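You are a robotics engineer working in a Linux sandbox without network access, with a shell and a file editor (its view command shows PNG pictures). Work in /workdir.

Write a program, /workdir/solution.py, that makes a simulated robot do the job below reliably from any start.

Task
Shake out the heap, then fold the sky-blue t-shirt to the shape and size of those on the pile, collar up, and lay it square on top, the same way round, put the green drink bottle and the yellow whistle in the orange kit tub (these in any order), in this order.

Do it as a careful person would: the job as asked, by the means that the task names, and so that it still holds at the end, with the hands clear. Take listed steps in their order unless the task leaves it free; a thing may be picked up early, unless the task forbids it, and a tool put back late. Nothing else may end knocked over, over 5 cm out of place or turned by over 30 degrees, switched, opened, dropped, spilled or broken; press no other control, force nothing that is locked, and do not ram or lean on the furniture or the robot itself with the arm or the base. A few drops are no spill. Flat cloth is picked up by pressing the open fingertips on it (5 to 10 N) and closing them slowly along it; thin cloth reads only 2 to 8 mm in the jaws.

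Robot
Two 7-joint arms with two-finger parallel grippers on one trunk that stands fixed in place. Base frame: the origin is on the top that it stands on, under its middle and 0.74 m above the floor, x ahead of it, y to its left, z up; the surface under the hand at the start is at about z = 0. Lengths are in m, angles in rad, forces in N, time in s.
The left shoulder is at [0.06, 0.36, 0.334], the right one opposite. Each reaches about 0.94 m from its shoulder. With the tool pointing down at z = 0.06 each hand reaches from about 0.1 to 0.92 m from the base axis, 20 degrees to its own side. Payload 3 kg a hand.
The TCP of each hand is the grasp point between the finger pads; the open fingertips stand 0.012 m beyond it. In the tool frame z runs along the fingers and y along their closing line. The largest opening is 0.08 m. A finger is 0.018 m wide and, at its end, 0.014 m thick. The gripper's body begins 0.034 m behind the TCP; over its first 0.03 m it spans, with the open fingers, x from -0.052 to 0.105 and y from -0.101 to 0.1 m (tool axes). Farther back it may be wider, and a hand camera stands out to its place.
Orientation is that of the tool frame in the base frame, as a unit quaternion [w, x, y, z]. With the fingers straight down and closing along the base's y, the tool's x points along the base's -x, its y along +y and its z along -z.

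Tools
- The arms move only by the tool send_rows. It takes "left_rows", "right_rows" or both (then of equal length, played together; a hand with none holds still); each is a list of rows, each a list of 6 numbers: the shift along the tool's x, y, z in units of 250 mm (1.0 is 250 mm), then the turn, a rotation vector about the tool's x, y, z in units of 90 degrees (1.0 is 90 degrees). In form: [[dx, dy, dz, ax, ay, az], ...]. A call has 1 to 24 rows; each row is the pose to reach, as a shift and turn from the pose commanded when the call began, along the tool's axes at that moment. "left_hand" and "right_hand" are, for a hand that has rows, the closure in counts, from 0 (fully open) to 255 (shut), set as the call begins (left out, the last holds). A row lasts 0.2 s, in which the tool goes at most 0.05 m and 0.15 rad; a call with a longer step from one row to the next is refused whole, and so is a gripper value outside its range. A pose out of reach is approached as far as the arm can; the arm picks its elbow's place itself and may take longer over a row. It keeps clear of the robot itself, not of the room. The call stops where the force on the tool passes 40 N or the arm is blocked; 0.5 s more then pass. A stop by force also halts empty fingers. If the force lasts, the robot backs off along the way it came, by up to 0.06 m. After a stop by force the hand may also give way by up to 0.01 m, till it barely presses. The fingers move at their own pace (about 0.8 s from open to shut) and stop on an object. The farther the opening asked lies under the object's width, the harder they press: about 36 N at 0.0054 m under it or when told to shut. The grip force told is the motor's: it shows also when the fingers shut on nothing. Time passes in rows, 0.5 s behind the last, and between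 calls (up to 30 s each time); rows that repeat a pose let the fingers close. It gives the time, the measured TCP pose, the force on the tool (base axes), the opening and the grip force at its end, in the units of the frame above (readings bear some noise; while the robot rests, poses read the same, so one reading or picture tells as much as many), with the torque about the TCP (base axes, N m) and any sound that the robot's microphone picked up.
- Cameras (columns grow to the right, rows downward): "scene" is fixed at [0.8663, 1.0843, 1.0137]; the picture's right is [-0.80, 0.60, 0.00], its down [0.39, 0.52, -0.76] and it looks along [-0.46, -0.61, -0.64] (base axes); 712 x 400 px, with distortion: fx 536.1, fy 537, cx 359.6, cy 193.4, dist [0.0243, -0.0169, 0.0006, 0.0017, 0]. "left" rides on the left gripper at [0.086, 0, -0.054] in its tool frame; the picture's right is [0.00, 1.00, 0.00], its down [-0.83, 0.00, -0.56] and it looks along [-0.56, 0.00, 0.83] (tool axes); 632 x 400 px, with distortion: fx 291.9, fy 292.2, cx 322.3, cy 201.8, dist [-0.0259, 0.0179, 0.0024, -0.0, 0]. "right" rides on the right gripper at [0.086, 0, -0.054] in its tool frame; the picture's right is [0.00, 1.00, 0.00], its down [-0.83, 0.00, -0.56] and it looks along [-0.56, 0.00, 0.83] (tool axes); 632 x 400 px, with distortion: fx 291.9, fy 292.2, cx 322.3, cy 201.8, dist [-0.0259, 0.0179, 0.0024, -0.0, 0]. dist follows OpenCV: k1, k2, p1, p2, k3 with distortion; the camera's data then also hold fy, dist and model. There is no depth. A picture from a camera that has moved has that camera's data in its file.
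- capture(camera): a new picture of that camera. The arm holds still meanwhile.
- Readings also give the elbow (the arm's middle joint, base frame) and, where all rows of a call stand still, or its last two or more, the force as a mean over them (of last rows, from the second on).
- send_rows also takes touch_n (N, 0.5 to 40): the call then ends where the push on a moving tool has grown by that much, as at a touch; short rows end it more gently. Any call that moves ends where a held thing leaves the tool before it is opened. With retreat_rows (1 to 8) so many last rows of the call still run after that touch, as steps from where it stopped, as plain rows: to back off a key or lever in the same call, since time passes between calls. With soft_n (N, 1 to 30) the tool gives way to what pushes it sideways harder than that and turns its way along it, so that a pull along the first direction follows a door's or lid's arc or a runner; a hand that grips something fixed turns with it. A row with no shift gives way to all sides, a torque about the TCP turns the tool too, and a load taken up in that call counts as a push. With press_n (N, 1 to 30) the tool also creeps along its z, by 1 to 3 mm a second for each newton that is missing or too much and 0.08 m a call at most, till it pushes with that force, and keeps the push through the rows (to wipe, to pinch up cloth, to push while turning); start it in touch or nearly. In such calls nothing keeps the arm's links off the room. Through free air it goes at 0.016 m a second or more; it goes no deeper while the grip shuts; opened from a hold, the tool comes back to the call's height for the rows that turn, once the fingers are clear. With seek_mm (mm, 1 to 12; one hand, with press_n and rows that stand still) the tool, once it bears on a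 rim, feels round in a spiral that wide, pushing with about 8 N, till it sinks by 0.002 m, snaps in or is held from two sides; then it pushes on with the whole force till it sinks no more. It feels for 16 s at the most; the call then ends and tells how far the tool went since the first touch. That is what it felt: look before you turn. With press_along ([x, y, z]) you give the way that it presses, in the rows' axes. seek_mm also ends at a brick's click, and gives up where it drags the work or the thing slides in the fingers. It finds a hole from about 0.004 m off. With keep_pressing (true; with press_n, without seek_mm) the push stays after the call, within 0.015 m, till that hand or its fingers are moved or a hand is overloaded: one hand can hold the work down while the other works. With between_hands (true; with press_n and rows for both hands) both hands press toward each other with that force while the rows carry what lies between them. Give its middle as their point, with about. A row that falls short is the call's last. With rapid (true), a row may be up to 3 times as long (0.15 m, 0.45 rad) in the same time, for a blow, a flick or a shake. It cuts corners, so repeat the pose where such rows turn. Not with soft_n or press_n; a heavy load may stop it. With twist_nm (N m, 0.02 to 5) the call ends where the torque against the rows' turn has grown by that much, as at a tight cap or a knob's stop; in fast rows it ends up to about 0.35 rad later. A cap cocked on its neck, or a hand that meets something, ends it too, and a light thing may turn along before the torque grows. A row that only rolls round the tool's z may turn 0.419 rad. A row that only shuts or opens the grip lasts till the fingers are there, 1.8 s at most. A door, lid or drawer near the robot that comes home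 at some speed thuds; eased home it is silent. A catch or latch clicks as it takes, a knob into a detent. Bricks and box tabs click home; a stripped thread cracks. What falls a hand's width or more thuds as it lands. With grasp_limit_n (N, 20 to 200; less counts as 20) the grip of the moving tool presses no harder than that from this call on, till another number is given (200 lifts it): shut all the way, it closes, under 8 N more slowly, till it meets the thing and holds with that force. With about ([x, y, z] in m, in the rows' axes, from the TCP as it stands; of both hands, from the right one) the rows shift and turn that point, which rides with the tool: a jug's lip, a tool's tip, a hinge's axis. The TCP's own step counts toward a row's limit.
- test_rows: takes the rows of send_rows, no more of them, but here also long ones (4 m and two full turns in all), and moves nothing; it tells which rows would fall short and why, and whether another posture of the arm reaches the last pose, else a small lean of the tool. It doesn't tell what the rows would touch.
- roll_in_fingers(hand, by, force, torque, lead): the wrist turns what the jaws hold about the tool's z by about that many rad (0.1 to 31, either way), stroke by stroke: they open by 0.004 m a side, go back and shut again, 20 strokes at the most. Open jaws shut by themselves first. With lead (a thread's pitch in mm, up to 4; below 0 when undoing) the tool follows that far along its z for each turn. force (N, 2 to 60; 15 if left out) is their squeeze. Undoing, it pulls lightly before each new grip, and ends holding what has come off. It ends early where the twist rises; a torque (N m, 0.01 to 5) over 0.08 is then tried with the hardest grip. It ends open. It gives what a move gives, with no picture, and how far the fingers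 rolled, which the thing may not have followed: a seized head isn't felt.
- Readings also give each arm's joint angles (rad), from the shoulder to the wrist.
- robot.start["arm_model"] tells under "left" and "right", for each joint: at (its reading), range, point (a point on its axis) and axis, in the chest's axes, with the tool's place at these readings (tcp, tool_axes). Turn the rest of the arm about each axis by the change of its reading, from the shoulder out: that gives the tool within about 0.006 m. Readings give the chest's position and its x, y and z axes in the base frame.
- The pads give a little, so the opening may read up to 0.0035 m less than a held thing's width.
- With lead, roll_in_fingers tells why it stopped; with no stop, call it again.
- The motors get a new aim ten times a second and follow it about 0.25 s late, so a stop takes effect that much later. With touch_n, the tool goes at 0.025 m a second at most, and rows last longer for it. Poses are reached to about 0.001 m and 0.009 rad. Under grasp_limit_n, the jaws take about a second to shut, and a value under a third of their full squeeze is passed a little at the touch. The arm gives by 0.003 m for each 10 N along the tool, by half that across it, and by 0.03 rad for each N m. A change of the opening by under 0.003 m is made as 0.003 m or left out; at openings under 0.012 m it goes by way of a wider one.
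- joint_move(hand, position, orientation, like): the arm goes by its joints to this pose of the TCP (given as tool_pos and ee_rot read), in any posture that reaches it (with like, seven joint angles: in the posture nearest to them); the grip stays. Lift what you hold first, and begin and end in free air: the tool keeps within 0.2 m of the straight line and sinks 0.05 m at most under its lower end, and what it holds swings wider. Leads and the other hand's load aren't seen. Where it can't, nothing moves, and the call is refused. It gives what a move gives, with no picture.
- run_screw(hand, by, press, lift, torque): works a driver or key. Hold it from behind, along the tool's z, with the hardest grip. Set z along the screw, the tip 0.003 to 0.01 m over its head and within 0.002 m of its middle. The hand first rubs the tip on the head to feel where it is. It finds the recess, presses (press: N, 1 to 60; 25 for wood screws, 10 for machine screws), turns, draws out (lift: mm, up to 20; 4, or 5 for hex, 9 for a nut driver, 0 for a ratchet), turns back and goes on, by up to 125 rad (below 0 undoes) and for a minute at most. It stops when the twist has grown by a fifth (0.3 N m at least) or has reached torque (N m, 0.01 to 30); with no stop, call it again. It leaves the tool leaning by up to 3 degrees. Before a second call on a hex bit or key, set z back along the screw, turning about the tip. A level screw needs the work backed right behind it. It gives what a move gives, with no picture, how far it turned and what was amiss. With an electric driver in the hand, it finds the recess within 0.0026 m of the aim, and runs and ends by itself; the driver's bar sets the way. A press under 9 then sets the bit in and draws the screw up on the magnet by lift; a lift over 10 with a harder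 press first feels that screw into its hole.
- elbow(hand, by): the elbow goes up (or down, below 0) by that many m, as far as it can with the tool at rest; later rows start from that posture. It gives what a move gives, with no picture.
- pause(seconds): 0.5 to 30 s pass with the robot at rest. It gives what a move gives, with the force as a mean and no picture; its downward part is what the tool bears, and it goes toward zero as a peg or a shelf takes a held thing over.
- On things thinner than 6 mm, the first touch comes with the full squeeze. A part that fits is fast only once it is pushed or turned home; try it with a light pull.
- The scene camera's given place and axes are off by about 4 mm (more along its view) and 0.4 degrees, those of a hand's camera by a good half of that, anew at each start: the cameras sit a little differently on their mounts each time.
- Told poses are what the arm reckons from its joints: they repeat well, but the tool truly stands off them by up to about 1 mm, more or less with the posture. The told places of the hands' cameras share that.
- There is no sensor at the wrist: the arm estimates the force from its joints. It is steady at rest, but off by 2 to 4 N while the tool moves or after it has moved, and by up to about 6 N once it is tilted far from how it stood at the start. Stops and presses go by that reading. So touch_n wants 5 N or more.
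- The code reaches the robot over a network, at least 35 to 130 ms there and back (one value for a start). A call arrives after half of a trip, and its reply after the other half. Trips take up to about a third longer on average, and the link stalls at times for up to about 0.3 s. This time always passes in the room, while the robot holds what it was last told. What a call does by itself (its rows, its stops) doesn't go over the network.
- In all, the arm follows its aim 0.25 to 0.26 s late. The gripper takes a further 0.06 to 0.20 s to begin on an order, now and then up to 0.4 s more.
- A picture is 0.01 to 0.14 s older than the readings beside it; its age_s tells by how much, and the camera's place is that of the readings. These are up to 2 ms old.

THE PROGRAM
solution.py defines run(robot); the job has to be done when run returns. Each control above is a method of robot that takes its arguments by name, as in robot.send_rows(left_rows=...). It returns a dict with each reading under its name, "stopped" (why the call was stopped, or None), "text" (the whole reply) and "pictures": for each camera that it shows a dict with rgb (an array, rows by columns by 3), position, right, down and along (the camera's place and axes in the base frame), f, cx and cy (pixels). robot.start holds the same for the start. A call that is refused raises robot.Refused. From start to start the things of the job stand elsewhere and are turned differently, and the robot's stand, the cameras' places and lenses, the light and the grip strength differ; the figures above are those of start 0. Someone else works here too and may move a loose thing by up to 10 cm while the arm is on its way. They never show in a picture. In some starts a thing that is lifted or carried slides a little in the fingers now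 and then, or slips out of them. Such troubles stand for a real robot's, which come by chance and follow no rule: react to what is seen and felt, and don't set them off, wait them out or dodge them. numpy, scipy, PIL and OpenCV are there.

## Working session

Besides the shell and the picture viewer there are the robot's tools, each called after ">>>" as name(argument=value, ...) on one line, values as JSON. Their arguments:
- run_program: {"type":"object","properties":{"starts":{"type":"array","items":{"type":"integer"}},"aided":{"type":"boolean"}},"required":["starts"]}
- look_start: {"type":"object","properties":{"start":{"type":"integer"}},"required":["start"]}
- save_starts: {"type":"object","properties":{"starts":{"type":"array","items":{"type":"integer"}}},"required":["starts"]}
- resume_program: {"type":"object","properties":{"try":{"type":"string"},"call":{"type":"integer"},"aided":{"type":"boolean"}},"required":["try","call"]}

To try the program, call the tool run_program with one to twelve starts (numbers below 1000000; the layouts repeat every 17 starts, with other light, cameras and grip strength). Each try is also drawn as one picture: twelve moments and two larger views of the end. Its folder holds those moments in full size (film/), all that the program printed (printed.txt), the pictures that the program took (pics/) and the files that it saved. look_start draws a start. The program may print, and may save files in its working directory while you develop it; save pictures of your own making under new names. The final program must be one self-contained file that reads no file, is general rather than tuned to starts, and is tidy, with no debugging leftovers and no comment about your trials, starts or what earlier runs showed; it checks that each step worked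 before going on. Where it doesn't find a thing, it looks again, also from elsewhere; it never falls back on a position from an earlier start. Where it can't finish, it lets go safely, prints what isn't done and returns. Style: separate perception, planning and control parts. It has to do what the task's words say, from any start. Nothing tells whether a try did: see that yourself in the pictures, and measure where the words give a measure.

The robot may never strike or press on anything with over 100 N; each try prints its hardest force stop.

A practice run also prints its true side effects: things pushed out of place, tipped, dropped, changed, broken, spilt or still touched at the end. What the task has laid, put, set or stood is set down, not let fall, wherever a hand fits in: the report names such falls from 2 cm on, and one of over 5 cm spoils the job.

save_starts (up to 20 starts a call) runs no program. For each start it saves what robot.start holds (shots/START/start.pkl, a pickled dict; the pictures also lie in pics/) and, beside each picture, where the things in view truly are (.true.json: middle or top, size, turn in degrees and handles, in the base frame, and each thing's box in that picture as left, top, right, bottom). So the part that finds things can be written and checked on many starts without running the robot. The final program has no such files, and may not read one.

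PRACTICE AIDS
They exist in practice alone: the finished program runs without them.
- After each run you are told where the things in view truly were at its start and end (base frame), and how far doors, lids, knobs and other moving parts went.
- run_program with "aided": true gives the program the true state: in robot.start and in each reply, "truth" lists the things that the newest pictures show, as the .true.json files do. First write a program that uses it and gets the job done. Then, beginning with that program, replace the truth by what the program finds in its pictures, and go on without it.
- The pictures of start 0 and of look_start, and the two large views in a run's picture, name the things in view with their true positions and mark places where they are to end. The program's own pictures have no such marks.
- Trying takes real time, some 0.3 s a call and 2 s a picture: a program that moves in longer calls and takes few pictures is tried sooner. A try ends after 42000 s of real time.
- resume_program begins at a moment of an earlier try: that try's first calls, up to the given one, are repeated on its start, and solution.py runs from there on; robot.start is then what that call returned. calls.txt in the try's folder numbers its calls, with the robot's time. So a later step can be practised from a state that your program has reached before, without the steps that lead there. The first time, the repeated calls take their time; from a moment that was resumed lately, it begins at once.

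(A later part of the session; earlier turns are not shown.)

```bash
cd /workdir; cat dev/src/4_planning.py
```

```text
# =============================================================================
# Planning
# =============================================================================
# A hand's way is an array of waypoints (x, y, z, yaw, pitch). Yaw is the heading, square to the
# closing line and away from the camera; pitch tips the fingers toward the heading.

SAFE_Z = 0.19               # clears the standing bottle
PINCH_GAP = 0.034           # opening for a pinch at an edge
PINCH_OUTSIDE = 0.003       # the outer finger comes down this far outside the edge
FOLD_SLACK = 0.007          # cloth that a fold's bend takes up
COMB_HEIGHT = 0.005
COMB_GAP = 0.018
HEAP_GAP = 0.05
HEM_HANG = 0.39             # how far the shirt hangs down from its hem
SLEEVE_HANG = 0.31          # ... and from its sleeves
SLEEVE_SPAN = 0.47
SIDE_ARC, CROSS_ARC = 0.8, 0.8
CARRY_GAP, CARRY_ACROSS, CARRY_Z = 0.04, 1.0, 0.09
CARRY_SPEED, CARRY_COMB, NUDGES = 0.15, True, 2
LAY_SPEED, FOLD_SPEED = 0.3, 0.2
SIDE_BEND, CROSS_BEND = 0.003, 0.008
SIZE_TOLERANCE = 0.022


def waypoint(point, z, yaw, pitch=0.0):
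    return np.array([point[0], point[1], z, yaw, pitch])


def pinch_depth(gap=None):
    """How far inside the edge the cloth is held after a pinch."""
    return (PINCH_GAP if gap is None else gap) - PINCH_OUTSIDE


def reach_margin(hand, points, spare=0.0):
    """How far inside the hand's reach the points are; `spare` is what leaning the hand may add."""
    radius = np.linalg.norm(np.asarray(points)[..., :2] - SHOULDER[hand], axis=-1)
    return np.minimum(radius - REACH[0], REACH[1] - radius) + spare


def pair_margin(left, right, spare=0.0):
    """Margin for both hands to be at their points at once, without crossing the arms."""
    apart = np.linalg.norm(left - right, axis=-1)
    uncrossed = left[..., 1] - right[..., 1] + np.interp(apart, [0.15, 0.28], [-0.07, 0.10])
    return np.minimum(np.minimum(reach_margin("left", left, spare), reach_margin("right", right, spare)), uncrossed)


def share(first, second, spare=0.0):
    """Which hand takes which of two points: the hands in the points' order, and the margin."""
    return max((HANDS, float(pair_margin(first, second, spare))),
               (HANDS[::-1], float(pair_margin(second, first, spare))), key=lambda choice: choice[1])


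def within_wrist(hand, way):
    """The way with its yaws unwrapped and placed best in the wrist's range, and the margin left."""
    way = np.array(way, float)
    way[:, 3] = np.unwrap(way[:, 3])
    offset = way[:, :2] - SHOULDER[hand]
    turn = way[:, 3] - np.unwrap(np.arctan2(offset[:, 1], offset[:, 0])) + SIDE[hand] * 0.83
    shift = -2 * np.pi * np.round((turn.max() + turn.min()) / (4 * np.pi))
    way[:, 3] += shift
    return way, 2.75 - np.abs(turn + shift).max()


def best_heading(table, hand, way, yaws):
    """The way turned by that of the yaws which suits the wrist and the surroundings best."""
    def merit(yaw):
        turned, margin = within_wrist(hand, way + [0, 0, 0, yaw, 0])
        low = [table.hand_clearance(w[:2], w[3]) for w in turned if w[2] < 0.025]
        return min([0.1 * margin, 0.025] + low) - 0.002 * yaws.index(yaw)

    return within_wrist(hand, way + [0, 0, 0, max(yaws, key=merit), 0])[0]


def facing_pair(middle, axis, apart, z):
    """Waypoints of two hands that face each other; `axis` is the bearing from right to left."""
    return {hand: waypoint(middle + SIDE[hand] * apart / 2 * toward(axis), z, axis - np.pi * (hand == "left"))
            for hand in HANDS}


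def pair_ways(pairs):
    return {hand: within_wrist(hand, [pair[hand] for pair in pairs])[0] for hand in HANDS}


def pair_axis(left, right):
    return np.pi / 2 + wrap(bearing(left - right) - np.pi / 2)


# --- Where to lay the shirt ---

class Sites:
    """Margins for a shirt frame of one bearing, for many places of its origin at once."""

    GRID = np.stack(np.meshgrid(np.arange(0.12, 0.75, 0.01), np.arange(-0.4, 0.45, 0.01)), -1).reshape(-1, 2)

    def __init__(self, table, angle, origins=GRID):
        self.table, self.angle, self.origins = table, angle, origins
        self.frame = Frame(np.zeros(2), angle)
        self.left = 1.0 if self.frame.across[1] > 0 else -1.0

    def place(self, across, along):
        return self.origins + self.frame.world([across, along])

    def cloth(self, polygon):
        points = np.vstack([polygon, along_polygon(polygon, 0.05)])
        return np.min([self.table.room(self.table.cloth_room, self.place(*p)) for p in points], axis=0)

    def hand(self, across, along, yaws):
        return 0.01 + np.max([self.table.hand_clearance(self.place(across, along), self.angle + yaw)
                              for yaw in yaws], axis=0)

    def facing(self, across, along, left, spare=0.02):
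        """Two hands that face each other across the shirt, down at the table."""
        reach = pair_margin(self.place(left * across, along), self.place(-left * across, along), spare)
        return np.min([reach] + [self.hand(s * across, along, [s * np.pi / 2]) for s in (-1, 1)], axis=0)

    def aloft(self, across, along, left):
        return pair_margin(self.place(left * across, along), self.place(-left * across, along), 0.05)

    def folding(self):
        """The least margin over all that the hands do to fold a shirt lying here."""
        margins = [self.facing(0.078, along, self.left) for along in (0.36, -0.02)]
        margins.append(self.cloth(rectangle(0.09, -0.04, 0.0)))
        for s in (-1, 1):
            hem, sleeve = self.place(s * 0.145, 0.015), self.place(s * 0.215, 0.315)
            margins += [np.maximum(pair_margin(hem, sleeve, 0.02), pair_margin(sleeve, hem, 0.02)),
                        self.hand(s * 0.145, 0.015, [0, np.pi]), self.hand(s * 0.215, 0.315, [0, np.pi])]
        return np.min(margins, axis=0)

    def hem_lay(self, left):
        return np.min([self.cloth(SHIRT_OUTLINE), self.facing(0.15, 0.0, left), self.aloft(0.15, 0.42, left)], axis=0)

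    def hem_pinch(self, left):
        return self.facing(0.15, 0.02, left, 0.0)

    def best(self, margins):
        k = np.argmax(margins)
        return Frame(self.origins[k], self.angle), float(margins[k])


def plan_folding_site(table, pile):
    """Where to fold: with room for the hands, and so that the fold can lead the way onto the pile."""
    inner = np.sign(pile.frame.local([0.4, 0.0])[0])
    choices = []
    for turn in np.radians(np.arange(15, 80, 7.5)):
        sites = Sites(table, wrap(pile.frame.angle + inner * turn))
        margins = np.minimum(sites.folding(), sites.hem_lay(sites.left))
        detour = np.linalg.norm(sites.place(0, 0.07) - pile.frame.world([inner * 0.22, -0.24]), axis=1)
        frame, merit = sites.best(np.minimum(margins, 0.022) + 0.1 * margins - 0.04 * detour)
        choices.append((merit - 0.01 * turn, frame))
    return max(choices, key=lambda choice: choice[0])[1]


def left_side(frame):
    """The sign of `across` on which the left hand works."""
    return 1.0 if frame.across[1] > 0 else -1.0


def plan_halfway_site(table, left, goal_left):
    """Where to lay the shirt by its hem so that the hands can swap corners next time."""
    choices = []
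    for angle in np.radians([-110, -100, -90, -80, -70, 70, 80, 90, 100, 110]):
        sites = Sites(table, angle)
        choices.append(sites.best(np.minimum(sites.hem_lay(left), sites.hem_pinch(goal_left))))
    return max(choices, key=lambda choice: choice[1])[0]


def plan_first_site(table):
    """Where to lay the shirt by its sleeves: the frame of its hem, and the left hand's side.

    It is best if either hand can then take either corner, as the face that comes up is not known.
    """
    outline = np.vstack([rectangle(0.17, -0.03, 0.3), [[-0.24, 0.29], [0.24, 0.29]]])
    choices = []
    for angle in np.radians(np.arange(-180, 180, 10)):
        sites = Sites(table, angle)
        cloth, pinches = sites.cloth(outline), [sites.hem_pinch(left) for left in (-1, 1)]
        for left in (-1, 1):
            laying = np.min([cloth, sites.facing(0.225, 0.3, left, 0.04), sites.aloft(0.235, -0.05, left)], axis=0)
            for pinch, bonus in ((np.minimum(*pinches), 0.04), (np.maximum(*pinches), 0.0)):
                frame, margin = sites.best(np.minimum(laying, pinch))
                choices.append((min(margin, 0.04) + bonus * (margin > 0.012), frame, left))
    return max(choices, key=lambda choice: choice[0])[1:]


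def plan_lay(grips, site, left, apart, start, end, hang):
    """Ways for two hands that take cloth at `grips`, shake it out and trail it flat onto a site.

    Returns the ways in four stages: the pinch, the lift, the stretch, and the shake with the lay.
    `apart` is the hands' distance before and after the stretch.
    """
    points = {hand: grip[:2] for hand, grip in grips.items()}
    first, last = pair_axis(points["left"], points["right"]), pair_axis(site.world([left, 0]), site.world([-left, 0]))
    middle, span = (points["left"] + points["right"]) / 2, norm(points["left"] - points["right"])
    over, top = site.world([0, start + 0.3 * (end - start)]), hang + 0.09
    turns = np.linspace(0, 1, 2 + int(abs(last - first) / 0.3))[1:]
    lift = [facing_pair(middle, first, span, 0.12), facing_pair(middle, first, apart[0], hang + 0.04)]
    lift += [facing_pair(middle + t * (over - middle), first + t * (last - first), apart[0], top) for t in turns]
    shake = [facing_pair(over, last, apart[1], top + rise) for rise in (0.09, -0.01, 0.08, 0.0)]
    stations = [(0.0, hang + 0.045), (0.18, 0.84 * hang + 0.02), (0.88, 0.055), (1.0, TIP + COMB_HEIGHT + LAYER)]
    lay = [facing_pair(site.world([0, start + t * (end - start)]), last, apart[1] - 0.02 * t * (apart[1] > 0.4), z)
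           for t, z in stations]
    stages = [[grips], lift, [facing_pair(over, last, apart[1], top)], shake + lay]
    ways = pair_ways([pair for stage in stages for pair in stage])
    ends = np.cumsum([len(stage) for stage in stages])
    return [{hand: way[end - len(stage):end] for hand, way in ways.items()} for stage, end in zip(stages, ends)]


def narrowed(ways, apart):
    """The ways of two hands, brought no farther apart than that."""
    span = ways["left"][:, :2] - ways["right"][:, :2]
    excess = span * np.maximum(1 - apart / np.linalg.norm(span, axis=1, keepdims=True), 0) / 2
    return {hand: way - SIDE[hand] * np.pad(excess, ((0, 0), (0, 3))) for hand, way in ways.items()}


# --- Heap, folds and carry ---

def plan_pair_grips(table, points, turns=(0,)):
    """Waypoints for two hands to pinch at points, facing each other but for a turn; and the margin."""
    axis, grips = pair_axis(points["left"], points["right"]), {}
    margins = [pair_margin(points["left"], points["right"], 0.02)]
    for hand, point in points.items():
        yaws = [axis - np.pi * (hand == "left") + turn for turn in turns]
        rooms = [min(table.hand_clearance(point, yaw) + 0.012, 0.02) for yaw in yaws]
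        grips[hand] = waypoint(point, TIP, yaws[int(np.argmax(rooms))])
        margins += [max(rooms), table.room(table.finger_room, point) - 0.015]
    return grips, float(min(margins))


def plan_heap_drag(table, corners):
    """One hand draws the heap by a corner to where both hands can take it."""
    t = np.linspace(0, 1, 14)[:, None]
    heights = np.r_[TIP, np.full(len(t) - 2, 0.07), 0.03]
    ends = [np.array([x, y]) for x in np.arange(0.32, 0.53, 0.05) for y in np.arange(-0.2, 0.21, 0.04)]
    choices = []
    for corner, inward in corners:
        start = corner + 0.03 * inward
        hand = choose_hand(start)

        def merit(track):
            behind = np.linalg.norm(track - track[-1], axis=1)
            tails = [track[np.argmin(np.abs(behind - length))] for length in (0.3, 0.43)]
            grips = [plan_pair_grips(table, dict(zip(share(tail, track[-1])[0], (tail, track[-1])))) for tail in tails]
            return (min(grips[0][1], grips[1][1], reach_margin(hand, track, 0.06).min())
                    + 0.1 * np.minimum(table.room(table.cloth_room, track[2:]), 0.14).mean()
                    + 0.1 * min(*table.room(table.cloth_room, np.array(tails + [track[-1]])), 0.16))

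        track = max((start + t * (end - start) + np.sin(np.pi * t) * bow * toward(bearing(end - start) + np.pi / 2)
                     for end in ends for bow in (-0.12, -0.06, 0, 0.06, 0.12)), key=merit)
        yaws = [bearing(inward) + flip + turn for turn in (0, 0.4, -0.4, 0.8, -0.8, 1.2, -1.2) for flip in (0, np.pi)]
        way = best_heading(table, hand, np.array([waypoint(p, z, 0.0) for p, z in zip(track, heights)]), yaws)
        margin = min(reach_margin(hand, start, 0.03), table.hand_clearance(start, way[0, 3]) + 0.01, 0.03)
        choices.append((margin - 0.02 * norm(start - table.middle), hand, way))
    return max(choices, key=lambda choice: choice[0])[1:]


def fold_arc(start, end, height, land_z, count):
    """Waypoints (yaw still zero) that turn a flap over without pulling at the cloth under it."""
    t = np.linspace(0, 1, count + 1)
    z = TIP + LAYER + height * (1 - np.abs(2 * t - 1) ** 1.5) + t * (land_z - TIP - LAYER)
    return np.array([waypoint(start + s * (end - start), h, 0.0) for s, h in zip(t, z)])


def plan_side_fold(table, frame, side, edges, crease):
    """Ways that fold one side in at across = side * crease; `edges` are its hem and sleeve points."""
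    hands, _ = share(*edges, 0.02)
    ways = {}
    for hand, edge, facing in zip(hands, edges, (0.0, np.pi)):
        across, along = frame.local(edge)
        flap = side * across - pinch_depth() - crease
        start, end = (frame.world([side * u, along]) for u in (crease + flap, crease - flap + FOLD_SLACK))
        arc = fold_arc(start, end, SIDE_ARC * flap, TIP + COMB_HEIGHT + 2 * LAYER, 8)
        ways[hand] = best_heading(table, hand, arc, [frame.angle + facing, frame.angle + facing + np.pi])
    return ways


def plan_cross_fold(frame, edges, crease):
    """Ways that fold the collar end over at along = crease; `edges` are the two shoulder points."""
    hands, _ = share(*edges, 0.02)
    ways = {}
    for hand, edge in zip(hands, edges):
        across, along = frame.local(edge)
        flap = along - pinch_depth() - crease
        start, end = (frame.world([across, v]) for v in (crease + flap, crease - flap + 2.5 * FOLD_SLACK))
        arc = fold_arc(start, end, CROSS_ARC * flap, TIP + COMB_HEIGHT + 4 * LAYER, 14)
        ways[hand] = within_wrist(hand, arc + [0, 0, 0, frame.angle + np.sign(across) * np.pi / 2, 0.2])[0]
    return ways


def trailing_angles(track, angle, lever):
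    """How a flat thing turns when it is drawn along a track by the point `lever` from its middle."""
    angles, offset = [angle], np.arctan2(-lever[0], lever[1])
    rate = norm(lever) / (norm(lever) ** 2 + 0.08 ** 2)
    for step in np.diff(track, axis=0):
        angles.append(angles[-1] + rate * norm(step) * np.sin(bearing(step) - angles[-1] - offset))
    return np.array(angles)


def plan_tow(hand, start, end, lever):
    """A track for the held point that takes the folded shirt from one frame to another."""
    first, last = start.world(lever), end.world(lever)
    offset, span = np.arctan2(-lever[0], lever[1]), norm(last - first)
    t = np.linspace(0, 1, 31)[:, None]
    best = None
    for lead in np.radians(np.arange(-60, 61, 10)):
        for finish in np.radians(np.arange(-45, 46, 2.5)):
            knots = (first, first + 0.4 * span * toward(start.angle + offset + lead),
                     last - 0.4 * span * toward(end.angle + offset + finish), last)
            track = sum(w * k for w, k in zip(((1 - t) ** 3, 3 * t * (1 - t) ** 2, 3 * t * t * (1 - t), t ** 3), knots))
            angles = trailing_angles(track, start.angle, lever)
            cost = (8 * abs(wrap(angles[-1] - end.angle)) + 0.5 * lead ** 2 + finish ** 2
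                    - 10 * min(reach_margin(hand, track[:24], 0.03).min(), 0))
            if best is None or cost < best[0]:
                best = (cost, track, angles)
    return best[1:]




def plan_pull(table, hand, package, lever, normal, track, angles, heights):
    """A way that takes the folded shirt at `lever`, closing along `normal`, and draws it along a track."""
    way = np.array([waypoint(p, z, angle - angles[0]) for p, z, angle in zip(track, heights, angles)])
    yaw = bearing(package.frame.world(normal) - package.frame.origin) + np.pi / 2
    return best_heading(table, hand, way, [yaw, yaw + np.pi])


# --- The kit ---

def choose_hand(*points):
    return max(HANDS, key=lambda hand: min(reach_margin(hand, point) for point in points))


def plan_parking(table, hand, keep_off):
    """A free place for the bottle, far from where the shirt is handled."""
    spots = table.xy[table.of("table") & table.on_table]
    margins = [table.room(table.cloth_room, spots) - 0.065, table.room(table.hand_room, spots) - 0.11,
               reach_margin(hand, spots) - 0.01, spots[:, 0] - 0.2]
    margins += [np.linalg.norm(spots - point, axis=1) - distance for point, distance in keep_off]
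    merit = np.minimum(np.min(margins, axis=0), 0.015) + 0.15 * np.abs(spots[:, 1] - table.middle[1])
    return spots[np.argmax(merit)]


def tub_places(tub, item, whistle):
    """Frames for a thing in the tub: the whistle goes into a corner, the bottle clear of it."""
    if whistle is None:
        return [Frame(tub.world([u * 0.017, v * 0.034]), tub.angle + np.pi * (v < 0)) for u in (-1, 1) for v in (-1, 1)]
    u, v = np.where(tub.local(whistle.frame.origin) < 0, -1, 1)
    if item.standing:
        return [Frame(tub.world([-u * 0.006, -v * 0.028]), angle) for angle in np.arange(12) * np.pi / 6]
    return [Frame(tub.world([-u * 0.001, -v * 0.004]), bearing(tub.world([-u * 0.38, v * 0.92]) - tub.origin))]


def plan_transfers(table, item, places):
    """Ways to take a thing to one of the places, best first: (hand, grasp and release waypoints)."""
    choices = []
    for hand in HANDS:
        for yaw in item.frame.angle + np.arange(0, 8, 1 if item.standing else 4) * np.pi / 4:
            for place in places:
                way, margin = within_wrist(hand, [waypoint(item.frame.origin, item.z, yaw), waypoint(
                    place.origin, item.z, yaw + wrap(place.angle - item.frame.angle))])
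                room = table.hand_clearance(way[0, :2], way[0, 3]) if item.z < 0.02 else 1.0
                outward = sum(np.cos(w[3] - bearing(w[:2] - SHOULDER[hand])) for w in way)
                choices.append((min(0.1 * margin, reach_margin(hand, way).min(), 0.03) + 0.2 * min(room, 0.01)
                                + 0.002 * outward, hand, way))
    return [choice[1:] for choice in sorted(choices, key=lambda choice: -choice[0])]
```

```bash
cd /workdir; cat dev/src/6_job.py
```

```text
# =============================================================================
# The job
# =============================================================================

Kit = namedtuple("Kit", "name materials least_area find widths opening")
BOTTLE = Kit("bottle", ("green", "white"), 2e-4, find_bottle, (0.03, 0.062), FULL_GAP)
WHISTLE = Kit("whistle", ("yellow",), 1.5e-4, find_whistle, (0.008, 0.052), 0.055)


class Eyes:
    """Looks for the things, from other places too if need be."""

    ASIDE = ((0, 0), (-0.04, 0.05), (0.04, -0.05))

    def __init__(self, arms):
        self.arms, self.table = arms, None

    def survey(self, shift=(0, 0)):
        cameras = {"left": (0.33, 0.36, 0.62), "right": (0.33, -0.30, 0.62)}
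        self.arms.travel({hand: eye_waypoint(hand, np.add(cameras[hand], at(shift, 0))) for hand in HANDS}, FULL_GAP)
        self.table = TableMap([self.arms.picture(hand) for hand in HANDS])

    def _search(self, name, material, least_area, inspect, near=None):
        """Find a thing on the map, then inspect it from close by."""
        for attempt, shift in enumerate(self.ASIDE * 2):
            if attempt:
                self.survey(shift)
            spot = self.table.spot(material, least_area) if near is None or attempt else near
            found = None if spot is None else inspect(spot + shift)
            if found is not None:
                return found
        raise Trouble(f"the {name} cannot be found")

    def pile(self):
        return self._search("pile", "white", 0.008, lambda spot: find_pile(self.arms.look(spot, 0.45), spot))

    def tub(self):
        return self._search("tub", "orange", 0.004, lambda spot: find_tub(self.arms.look(spot, 0.45), spot))

    def item(self, kit, near=None):
        return self._search(kit.name, kit.materials[0], kit.least_area,
                            lambda spot: kit.find(self.arms.look(spot, 0.42), spot), near)

    def shirt(self, near=None, height=0.62, z=0.003):
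        def inspect(spot):
            shirt = find_shirt(self.arms.look(spot, height), spot, z)
            if shirt is not None and not shirt.whole:
                shirt = find_shirt(self.arms.look(shirt.centre, height + 0.08), shirt.centre, z)
            return shirt if shirt is not None and shirt.whole else None

        return self._search("shirt", "shirt", 0.008, inspect, near)


class ShirtWork:
    """Shakes out, folds and stacks the shirt."""

    def __init__(self, arms, eyes, pile):
        self.arms, self.eyes, self.pile = arms, eyes, pile
        self.table = eyes.table
        self.site = plan_folding_site(self.table, pile)
        self.shaken = False

    def do(self):
        for _ in range(3):
            try:
                return self.stack(self.fold(*self.spread()))
            except Spoilt as spoilt:
                print("Spreading the shirt out again:", spoilt)
                self.eyes.survey()
        raise Trouble("the shirt does not come out neatly")

    # --- Spreading ---

    def spread(self):
        """Get the shirt to lie flat, back up, where it can be folded."""
        near = None
        for _ in range(8):
            shirt = self.eyes.shirt(near, 0.62 if self.shaken else 0.45)
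            hem = find_hem(shirt) if self.shaken else None
            if hem is not None:
                frame = fit_flat_shirt(shirt, hem_frame(hem))
                if (frame is not None and not shows_print(shirt) and abs(wrap(frame.angle - self.site.angle)) < 0.3
                        and Sites(self.table, frame.angle, frame.origin[None]).folding()[0] > -0.005):
                    return frame, shirt
            near = None if hem is None else self._lay_by_hem(hem, shows_print(shirt))
            if near is None:
                near = self._shake_out(shirt)
        raise Trouble("the shirt does not come to lie flat")

    def _shake_out(self, shirt):
        """Shake the shirt out by its two farthest corners; returns where it then lies."""
        corners = farthest_corners(shirt)
        tips = [corner + 0.03 * inward for corner, inward in corners]
        grips, margin = plan_pair_grips(self.table, dict(zip(share(*tips)[0], tips)), (0, 0.5, -0.5, 1, -1))
        if margin < 0:
            return self._drag(corners)
        site, left = plan_first_site(self.table)
        loose = min(norm(tips[0] - tips[1]), SLEEVE_SPAN - 0.04)
        loose = loose if self.shaken else max(loose, 0.38)
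        stages = plan_lay(grips, site, left, (loose, SLEEVE_SPAN), -0.05, 0.3, SLEEVE_HANG)
        if not self._hang_and_lay(stages, HEAP_GAP, None):
            return shirt.centre
        self.arms.let_go(HANDS)
        self.shaken = True
        return site.world([0, 0.16])

    def _drag(self, corners):
        hand, way = plan_heap_drag(self.table, corners)
        held = self.arms.pinch({hand: way[0]}, HEAP_GAP) and self.arms.move({hand: way[1:]})
        self.arms.let_go([hand])
        return way[-4 if held else 0][:2]

    def _lay_by_hem(self, corners, front_up):
        """Lay the shirt back up by its hem; returns where it then lies, or None if out of reach."""
        hem = hem_frame(corners)
        points = {side: corner + pinch_depth() * hem.along - side * CORNER_INSET * hem.across
                  for side, corner in zip((-1, 1), corners)}
        site, left = self.site, left_side(self.site)
        taken = -left if front_up else left
        grips, margin = plan_pair_grips(self.table, {"left": points[taken], "right": points[-taken]})
        if margin < 0:
            site, left = plan_halfway_site(self.table, -left, left), -left
            grips, margin = plan_pair_grips(self.table, {"left": points[-taken], "right": points[taken]})
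        if margin < 0:
            return None
        apart = max(norm(points[1] - points[-1]), 2 * (HEM_HALF - CORNER_INSET) - 0.012)
        stages = plan_lay(grips, site, left, (apart, apart), SHIRT_LENGTH + 0.02, pinch_depth(), HEM_HANG)
        if not self._hang_and_lay(stages, PINCH_GAP, dict.fromkeys(HANDS, hem.along)):
            return hem.world([0, 0.2])
        self.arms.comb_off(HANDS, -site.along)
        return site.world([0, 0.2])

    def _hang_and_lay(self, stages, gap, inward):
        grips, lift, stretch, lay = stages
        arms = self.arms
        if arms.pinch({hand: way[0] for hand, way in grips.items()}, gap, inward) and arms.move(lift, FAST):
            if norm(stretch["left"][0] - lift["left"][-1]) > 0.005 and not arms.move(stretch, 0.025, touch_n=6):
                lay = narrowed(lay, norm(arms.place["left"][:2] - arms.place["right"][:2]) - 0.015)
            if arms.holds(HANDS) and arms.move(lay, [FAST] * 5 + [LAY_SPEED] * 2 + [STEADY]):
                return True
        arms.set_down(HANDS)
        return False

    # --- Folding ---

    def fold(self, frame, shirt):
        """Fold both sides in and the collar end over the hem; returns the folded shirt's box."""
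        width, length = self.pile.size
        for side in (1, -1):
            crease = width / 2 - SIDE_BEND
            edges = side_points(shirt, frame, side)
            self._turn_over(plan_side_fold(self.table, frame, side, edges, crease), -side * frame.across)
            shirt = self.eyes.shirt(frame.world([0, 0.2]), z=0.005)
            if np.percentile(side * frame.local(shirt.points)[:, 0], 99.5) > width / 2 + 0.035:
                raise Spoilt("a side is not folded in")
        strip = bounding_box(shirt, frame.angle)
        edges = [edge_point(shirt, strip.frame, 1, 1, side * max(strip.size[0] / 2 - 0.017, 0.076)) for side in (-1, 1)]
        crease = strip.size[1] / 2 - length + CROSS_BEND
        self._turn_over(plan_cross_fold(strip.frame, edges, crease), -strip.frame.along, 2)
        shirt = self.eyes.shirt(strip.frame.world([0, crease - length / 2]), 0.42, 0.008)
        package = bounding_box(shirt, strip.frame.angle)
        if np.abs(package.size - self.pile.size).max() > SIZE_TOLERANCE:
            raise Spoilt("the folded shirt is not of the pile's size")
        return package

    def _turn_over(self, ways, direction, layers=1):
        grips = {hand: way[0] for hand, way in ways.items()}
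        for _ in range(2):
            if self.arms.pinch(grips, PINCH_GAP, dict.fromkeys(ways, direction), layers):
                break
            self.arms.let_go(ways)
        else:
            raise Spoilt("an edge does not come into the fingers")
        if not self.arms.move({hand: way[1:] for hand, way in ways.items()}, FOLD_SPEED):
            self.arms.set_down(ways)
            raise Spoilt("an edge has slipped out of the fingers")
        self.arms.comb_off(ways, direction)

    # --- Stacking ---

    def stack(self, package):
        """Draw the folded shirt onto the pile, the fold leading, and square it up there."""
        pile = self.pile.frame
        side = -np.sign(pile.local(package.frame.origin)[0]) * CARRY_ACROSS
        lever = np.array([side * (package.size[0] / 2 - 0.025), package.size[1] / 2 - pinch_depth(CARRY_GAP)])
        hand = choose_hand(package.frame.world(lever), pile.world(lever))
        track, angles = plan_tow(hand, package.frame, pile, lever)
        heights = np.interp(np.linspace(0, 1, len(track)), [0, 0.15, 0.85, 1], [TIP, CARRY_Z, CARRY_Z, PILE_TOP + 0.024])
        self._pull(hand, plan_pull(self.table, hand, package, lever, [0, 1], track, angles, heights),
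                   -package.frame.along, pile.along, 0.0)
        for _ in range(NUDGES + 1):
            shirt = self.eyes.shirt(pile.origin, 0.45, PILE_TOP + 0.005)
            package = bounding_box(shirt, pile.angle)
            corners = rectangle(package.size[0] / 2, -package.size[1] / 2, package.size[1] / 2)
            if np.abs(pile.world(corners) - package.frame.world(corners)).max() < 0.01 or _ == NUDGES:
                return
            self._nudge(package)

    def _nudge(self, package):
        """Pull the shirt on the pile by the edge that has the farthest to go outward."""
        half, pile = package.size / 2, self.pile.frame
        choices = []
        for normal in np.array([[0, 1], [1, 0], [-1, 0], [0, -1]]):
            for place in (-1, 0, 1):
                lever = normal * (half - pinch_depth(CARRY_GAP)) + place * normal[::-1] * (half - 0.03)
                outward = package.frame.world(normal) - package.frame.origin
                step = pile.world(lever) - package.frame.world(lever)
                choices.append((step @ outward + 0.003 * (place == 0) - 0.004 * (normal[1] < 0), lever, normal, outward))
        _, lever, normal, outward = max(choices, key=lambda choice: choice[0])
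        hand = choose_hand(pile.world(lever))
        track = np.linspace(package.frame.world(lever), pile.world(lever), 3)
        angles = package.frame.angle + np.linspace(0, wrap(pile.angle - package.frame.angle), 3)
        heights = PILE_TOP + np.array([TIP, 0.028, 0.024])
        self._pull(hand, plan_pull(self.table, hand, package, lever, normal, track, angles, heights),
                   -outward, outward, PILE_TOP)

    def _pull(self, hand, way, inward, onward, support):
        if self.arms.pinch({hand: way[0]}, CARRY_GAP, {hand: inward}, 3, support):
            if self.arms.move({hand: way[1:]}, CARRY_SPEED):
                return self.arms.comb_off([hand], onward) if CARRY_COMB else self.arms.let_go([hand])
        self.arms.let_go([hand])


class KitWork:
    """Clears the bottle out of the way, and packs the tub."""

    def __init__(self, arms, eyes):
        self.arms, self.eyes = arms, eyes

    def park_bottle(self):
        """Set the bottle aside, so that neither the hands nor the shirt can knock it over."""
        table = self.eyes.table
        spots = [(table.spot(material, area), distance) for material, area, distance in
                 (("orange", 0.004, 0.16), ("yellow", 1.5e-4, 0.18), ("white", 0.008, 0.4), ("shirt", 0.008, 0.4))]
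        keep_off = [(spot, distance) for spot, distance in spots if spot is not None]
        for _ in range(4):
            bottle = self.eyes.item(BOTTLE)
            place = plan_parking(table, choose_hand(bottle.frame.origin, keep_off[0][0]), keep_off)
            if norm(bottle.frame.origin - place) < 0.05:
                return self.eyes.survey()
            done = self._transfer(BOTTLE, bottle, [Frame(place, k * np.pi / 4) for k in range(8)], 0.0)
            self.eyes.survey()
            if done:
                return
        raise Trouble("the bottle cannot be moved out of the way")

    def pack(self):
        self.eyes.survey()
        self._put_in_tub(BOTTLE, self._put_in_tub(WHISTLE, None))

    def _put_in_tub(self, kit, whistle):
        near = None
        for _ in range(5):
            item, tub = self.eyes.item(kit, near), self.eyes.tub()
            if np.all(np.abs(tub.local(item.frame.origin)) < np.array(TUB_SIZE[::-1]) / 2 - 0.005):
                return item
            near = tub.origin if self._transfer(kit, item, tub_places(tub, item, whistle), TUB_FLOOR) else None
            if near is None:
                self.eyes.survey()
        raise Trouble(f"the {kit.name} does not get into the tub")

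    def _transfer(self, kit, item, places, floor):
        """Take a thing and set it down at one of the places. True if it was held all the way."""
        arms = self.arms
        hand, (grasp, release) = self._feasible(plan_transfers(self.eyes.table, item, places))
        arms.travel({hand: grasp + [0, 0, 0.09, 0, 0]}, kit.opening)
        if not shows_at(arms.picture(hand), grasp[:2], item.z, kit.materials):
            return False
        arms.move({hand: [grasp + [0, 0, 0.035, 0, 0]]})
        if arms.feel_down(hand, item.z if kit is BOTTLE else TIP - 0.002):
            arms.move({hand: [arms.shifted(hand, rise=0.003)]})
        arms.squeeze([hand], 0.0)
        width, grasp = arms.gap(hand), arms.place[hand]
        release[2] = floor + grasp[2]
        placed = self._holds(hand, kit) and self._carry(hand, release)
        if not placed and self._holds(hand, kit):
            self._carry(hand, grasp)
        arms.squeeze([hand], width + 0.009 if self._holds(hand, kit) else kit.opening, rows=4)
        arms.move({hand: [arms.shifted(hand, rise=0.07)]})
        return placed

    def _holds(self, hand, kit):
        return kit.widths[0] < self.arms.gap(hand) < kit.widths[1]

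    def _carry(self, hand, goal):
        """Carry the held thing just over the tub's rim, and feel its way down. True if it got there."""
        arms = self.arms
        over = goal + [0, 0, TUB_RIM, 0, 0]
        if not arms.move({hand: arms.route(hand, over, over[2] + 0.012)}):
            return False
        arms.feel_down(hand, goal[2] - 0.018)
        return arms.place[hand][2] < goal[2] + 0.024 and arms.gap(hand) > 0.005

    def _feasible(self, transfers):
        """The first of the transfers that the robot says it can make."""
        self.arms.travel({hand: self.arms.rest_waypoint(hand) for hand in HANDS})
        for hand, way in transfers[:12]:
            up = [0, 0, 0.09, 0, 0]
            if self.arms.can_follow(hand, [way[0] + up, way[0], way[0] + up, way[1] + up, way[1]]):
                return hand, way
        return transfers[0]


def run(robot):
    arms = Arms(robot)
    eyes = Eyes(arms)
    kit = KitWork(arms, eyes)
    left_to_do = ["the shirt is not folded on the pile", "the bottle and the whistle are not both in the tub"]
    try:
        eyes.survey()
        kit.park_bottle()
        ShirtWork(arms, eyes, eyes.pile()).do()
        left_to_do.pop(0)
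        kit.pack()
        left_to_do.pop(0)
    except (Trouble, robot.Refused) as trouble:
        print(f"Not done, since {trouble}: " + "; ".join(left_to_do))
        arms.set_down(HANDS)
    arms.travel({hand: arms.rest_waypoint(hand) for hand in HANDS}, FULL_GAP)
```

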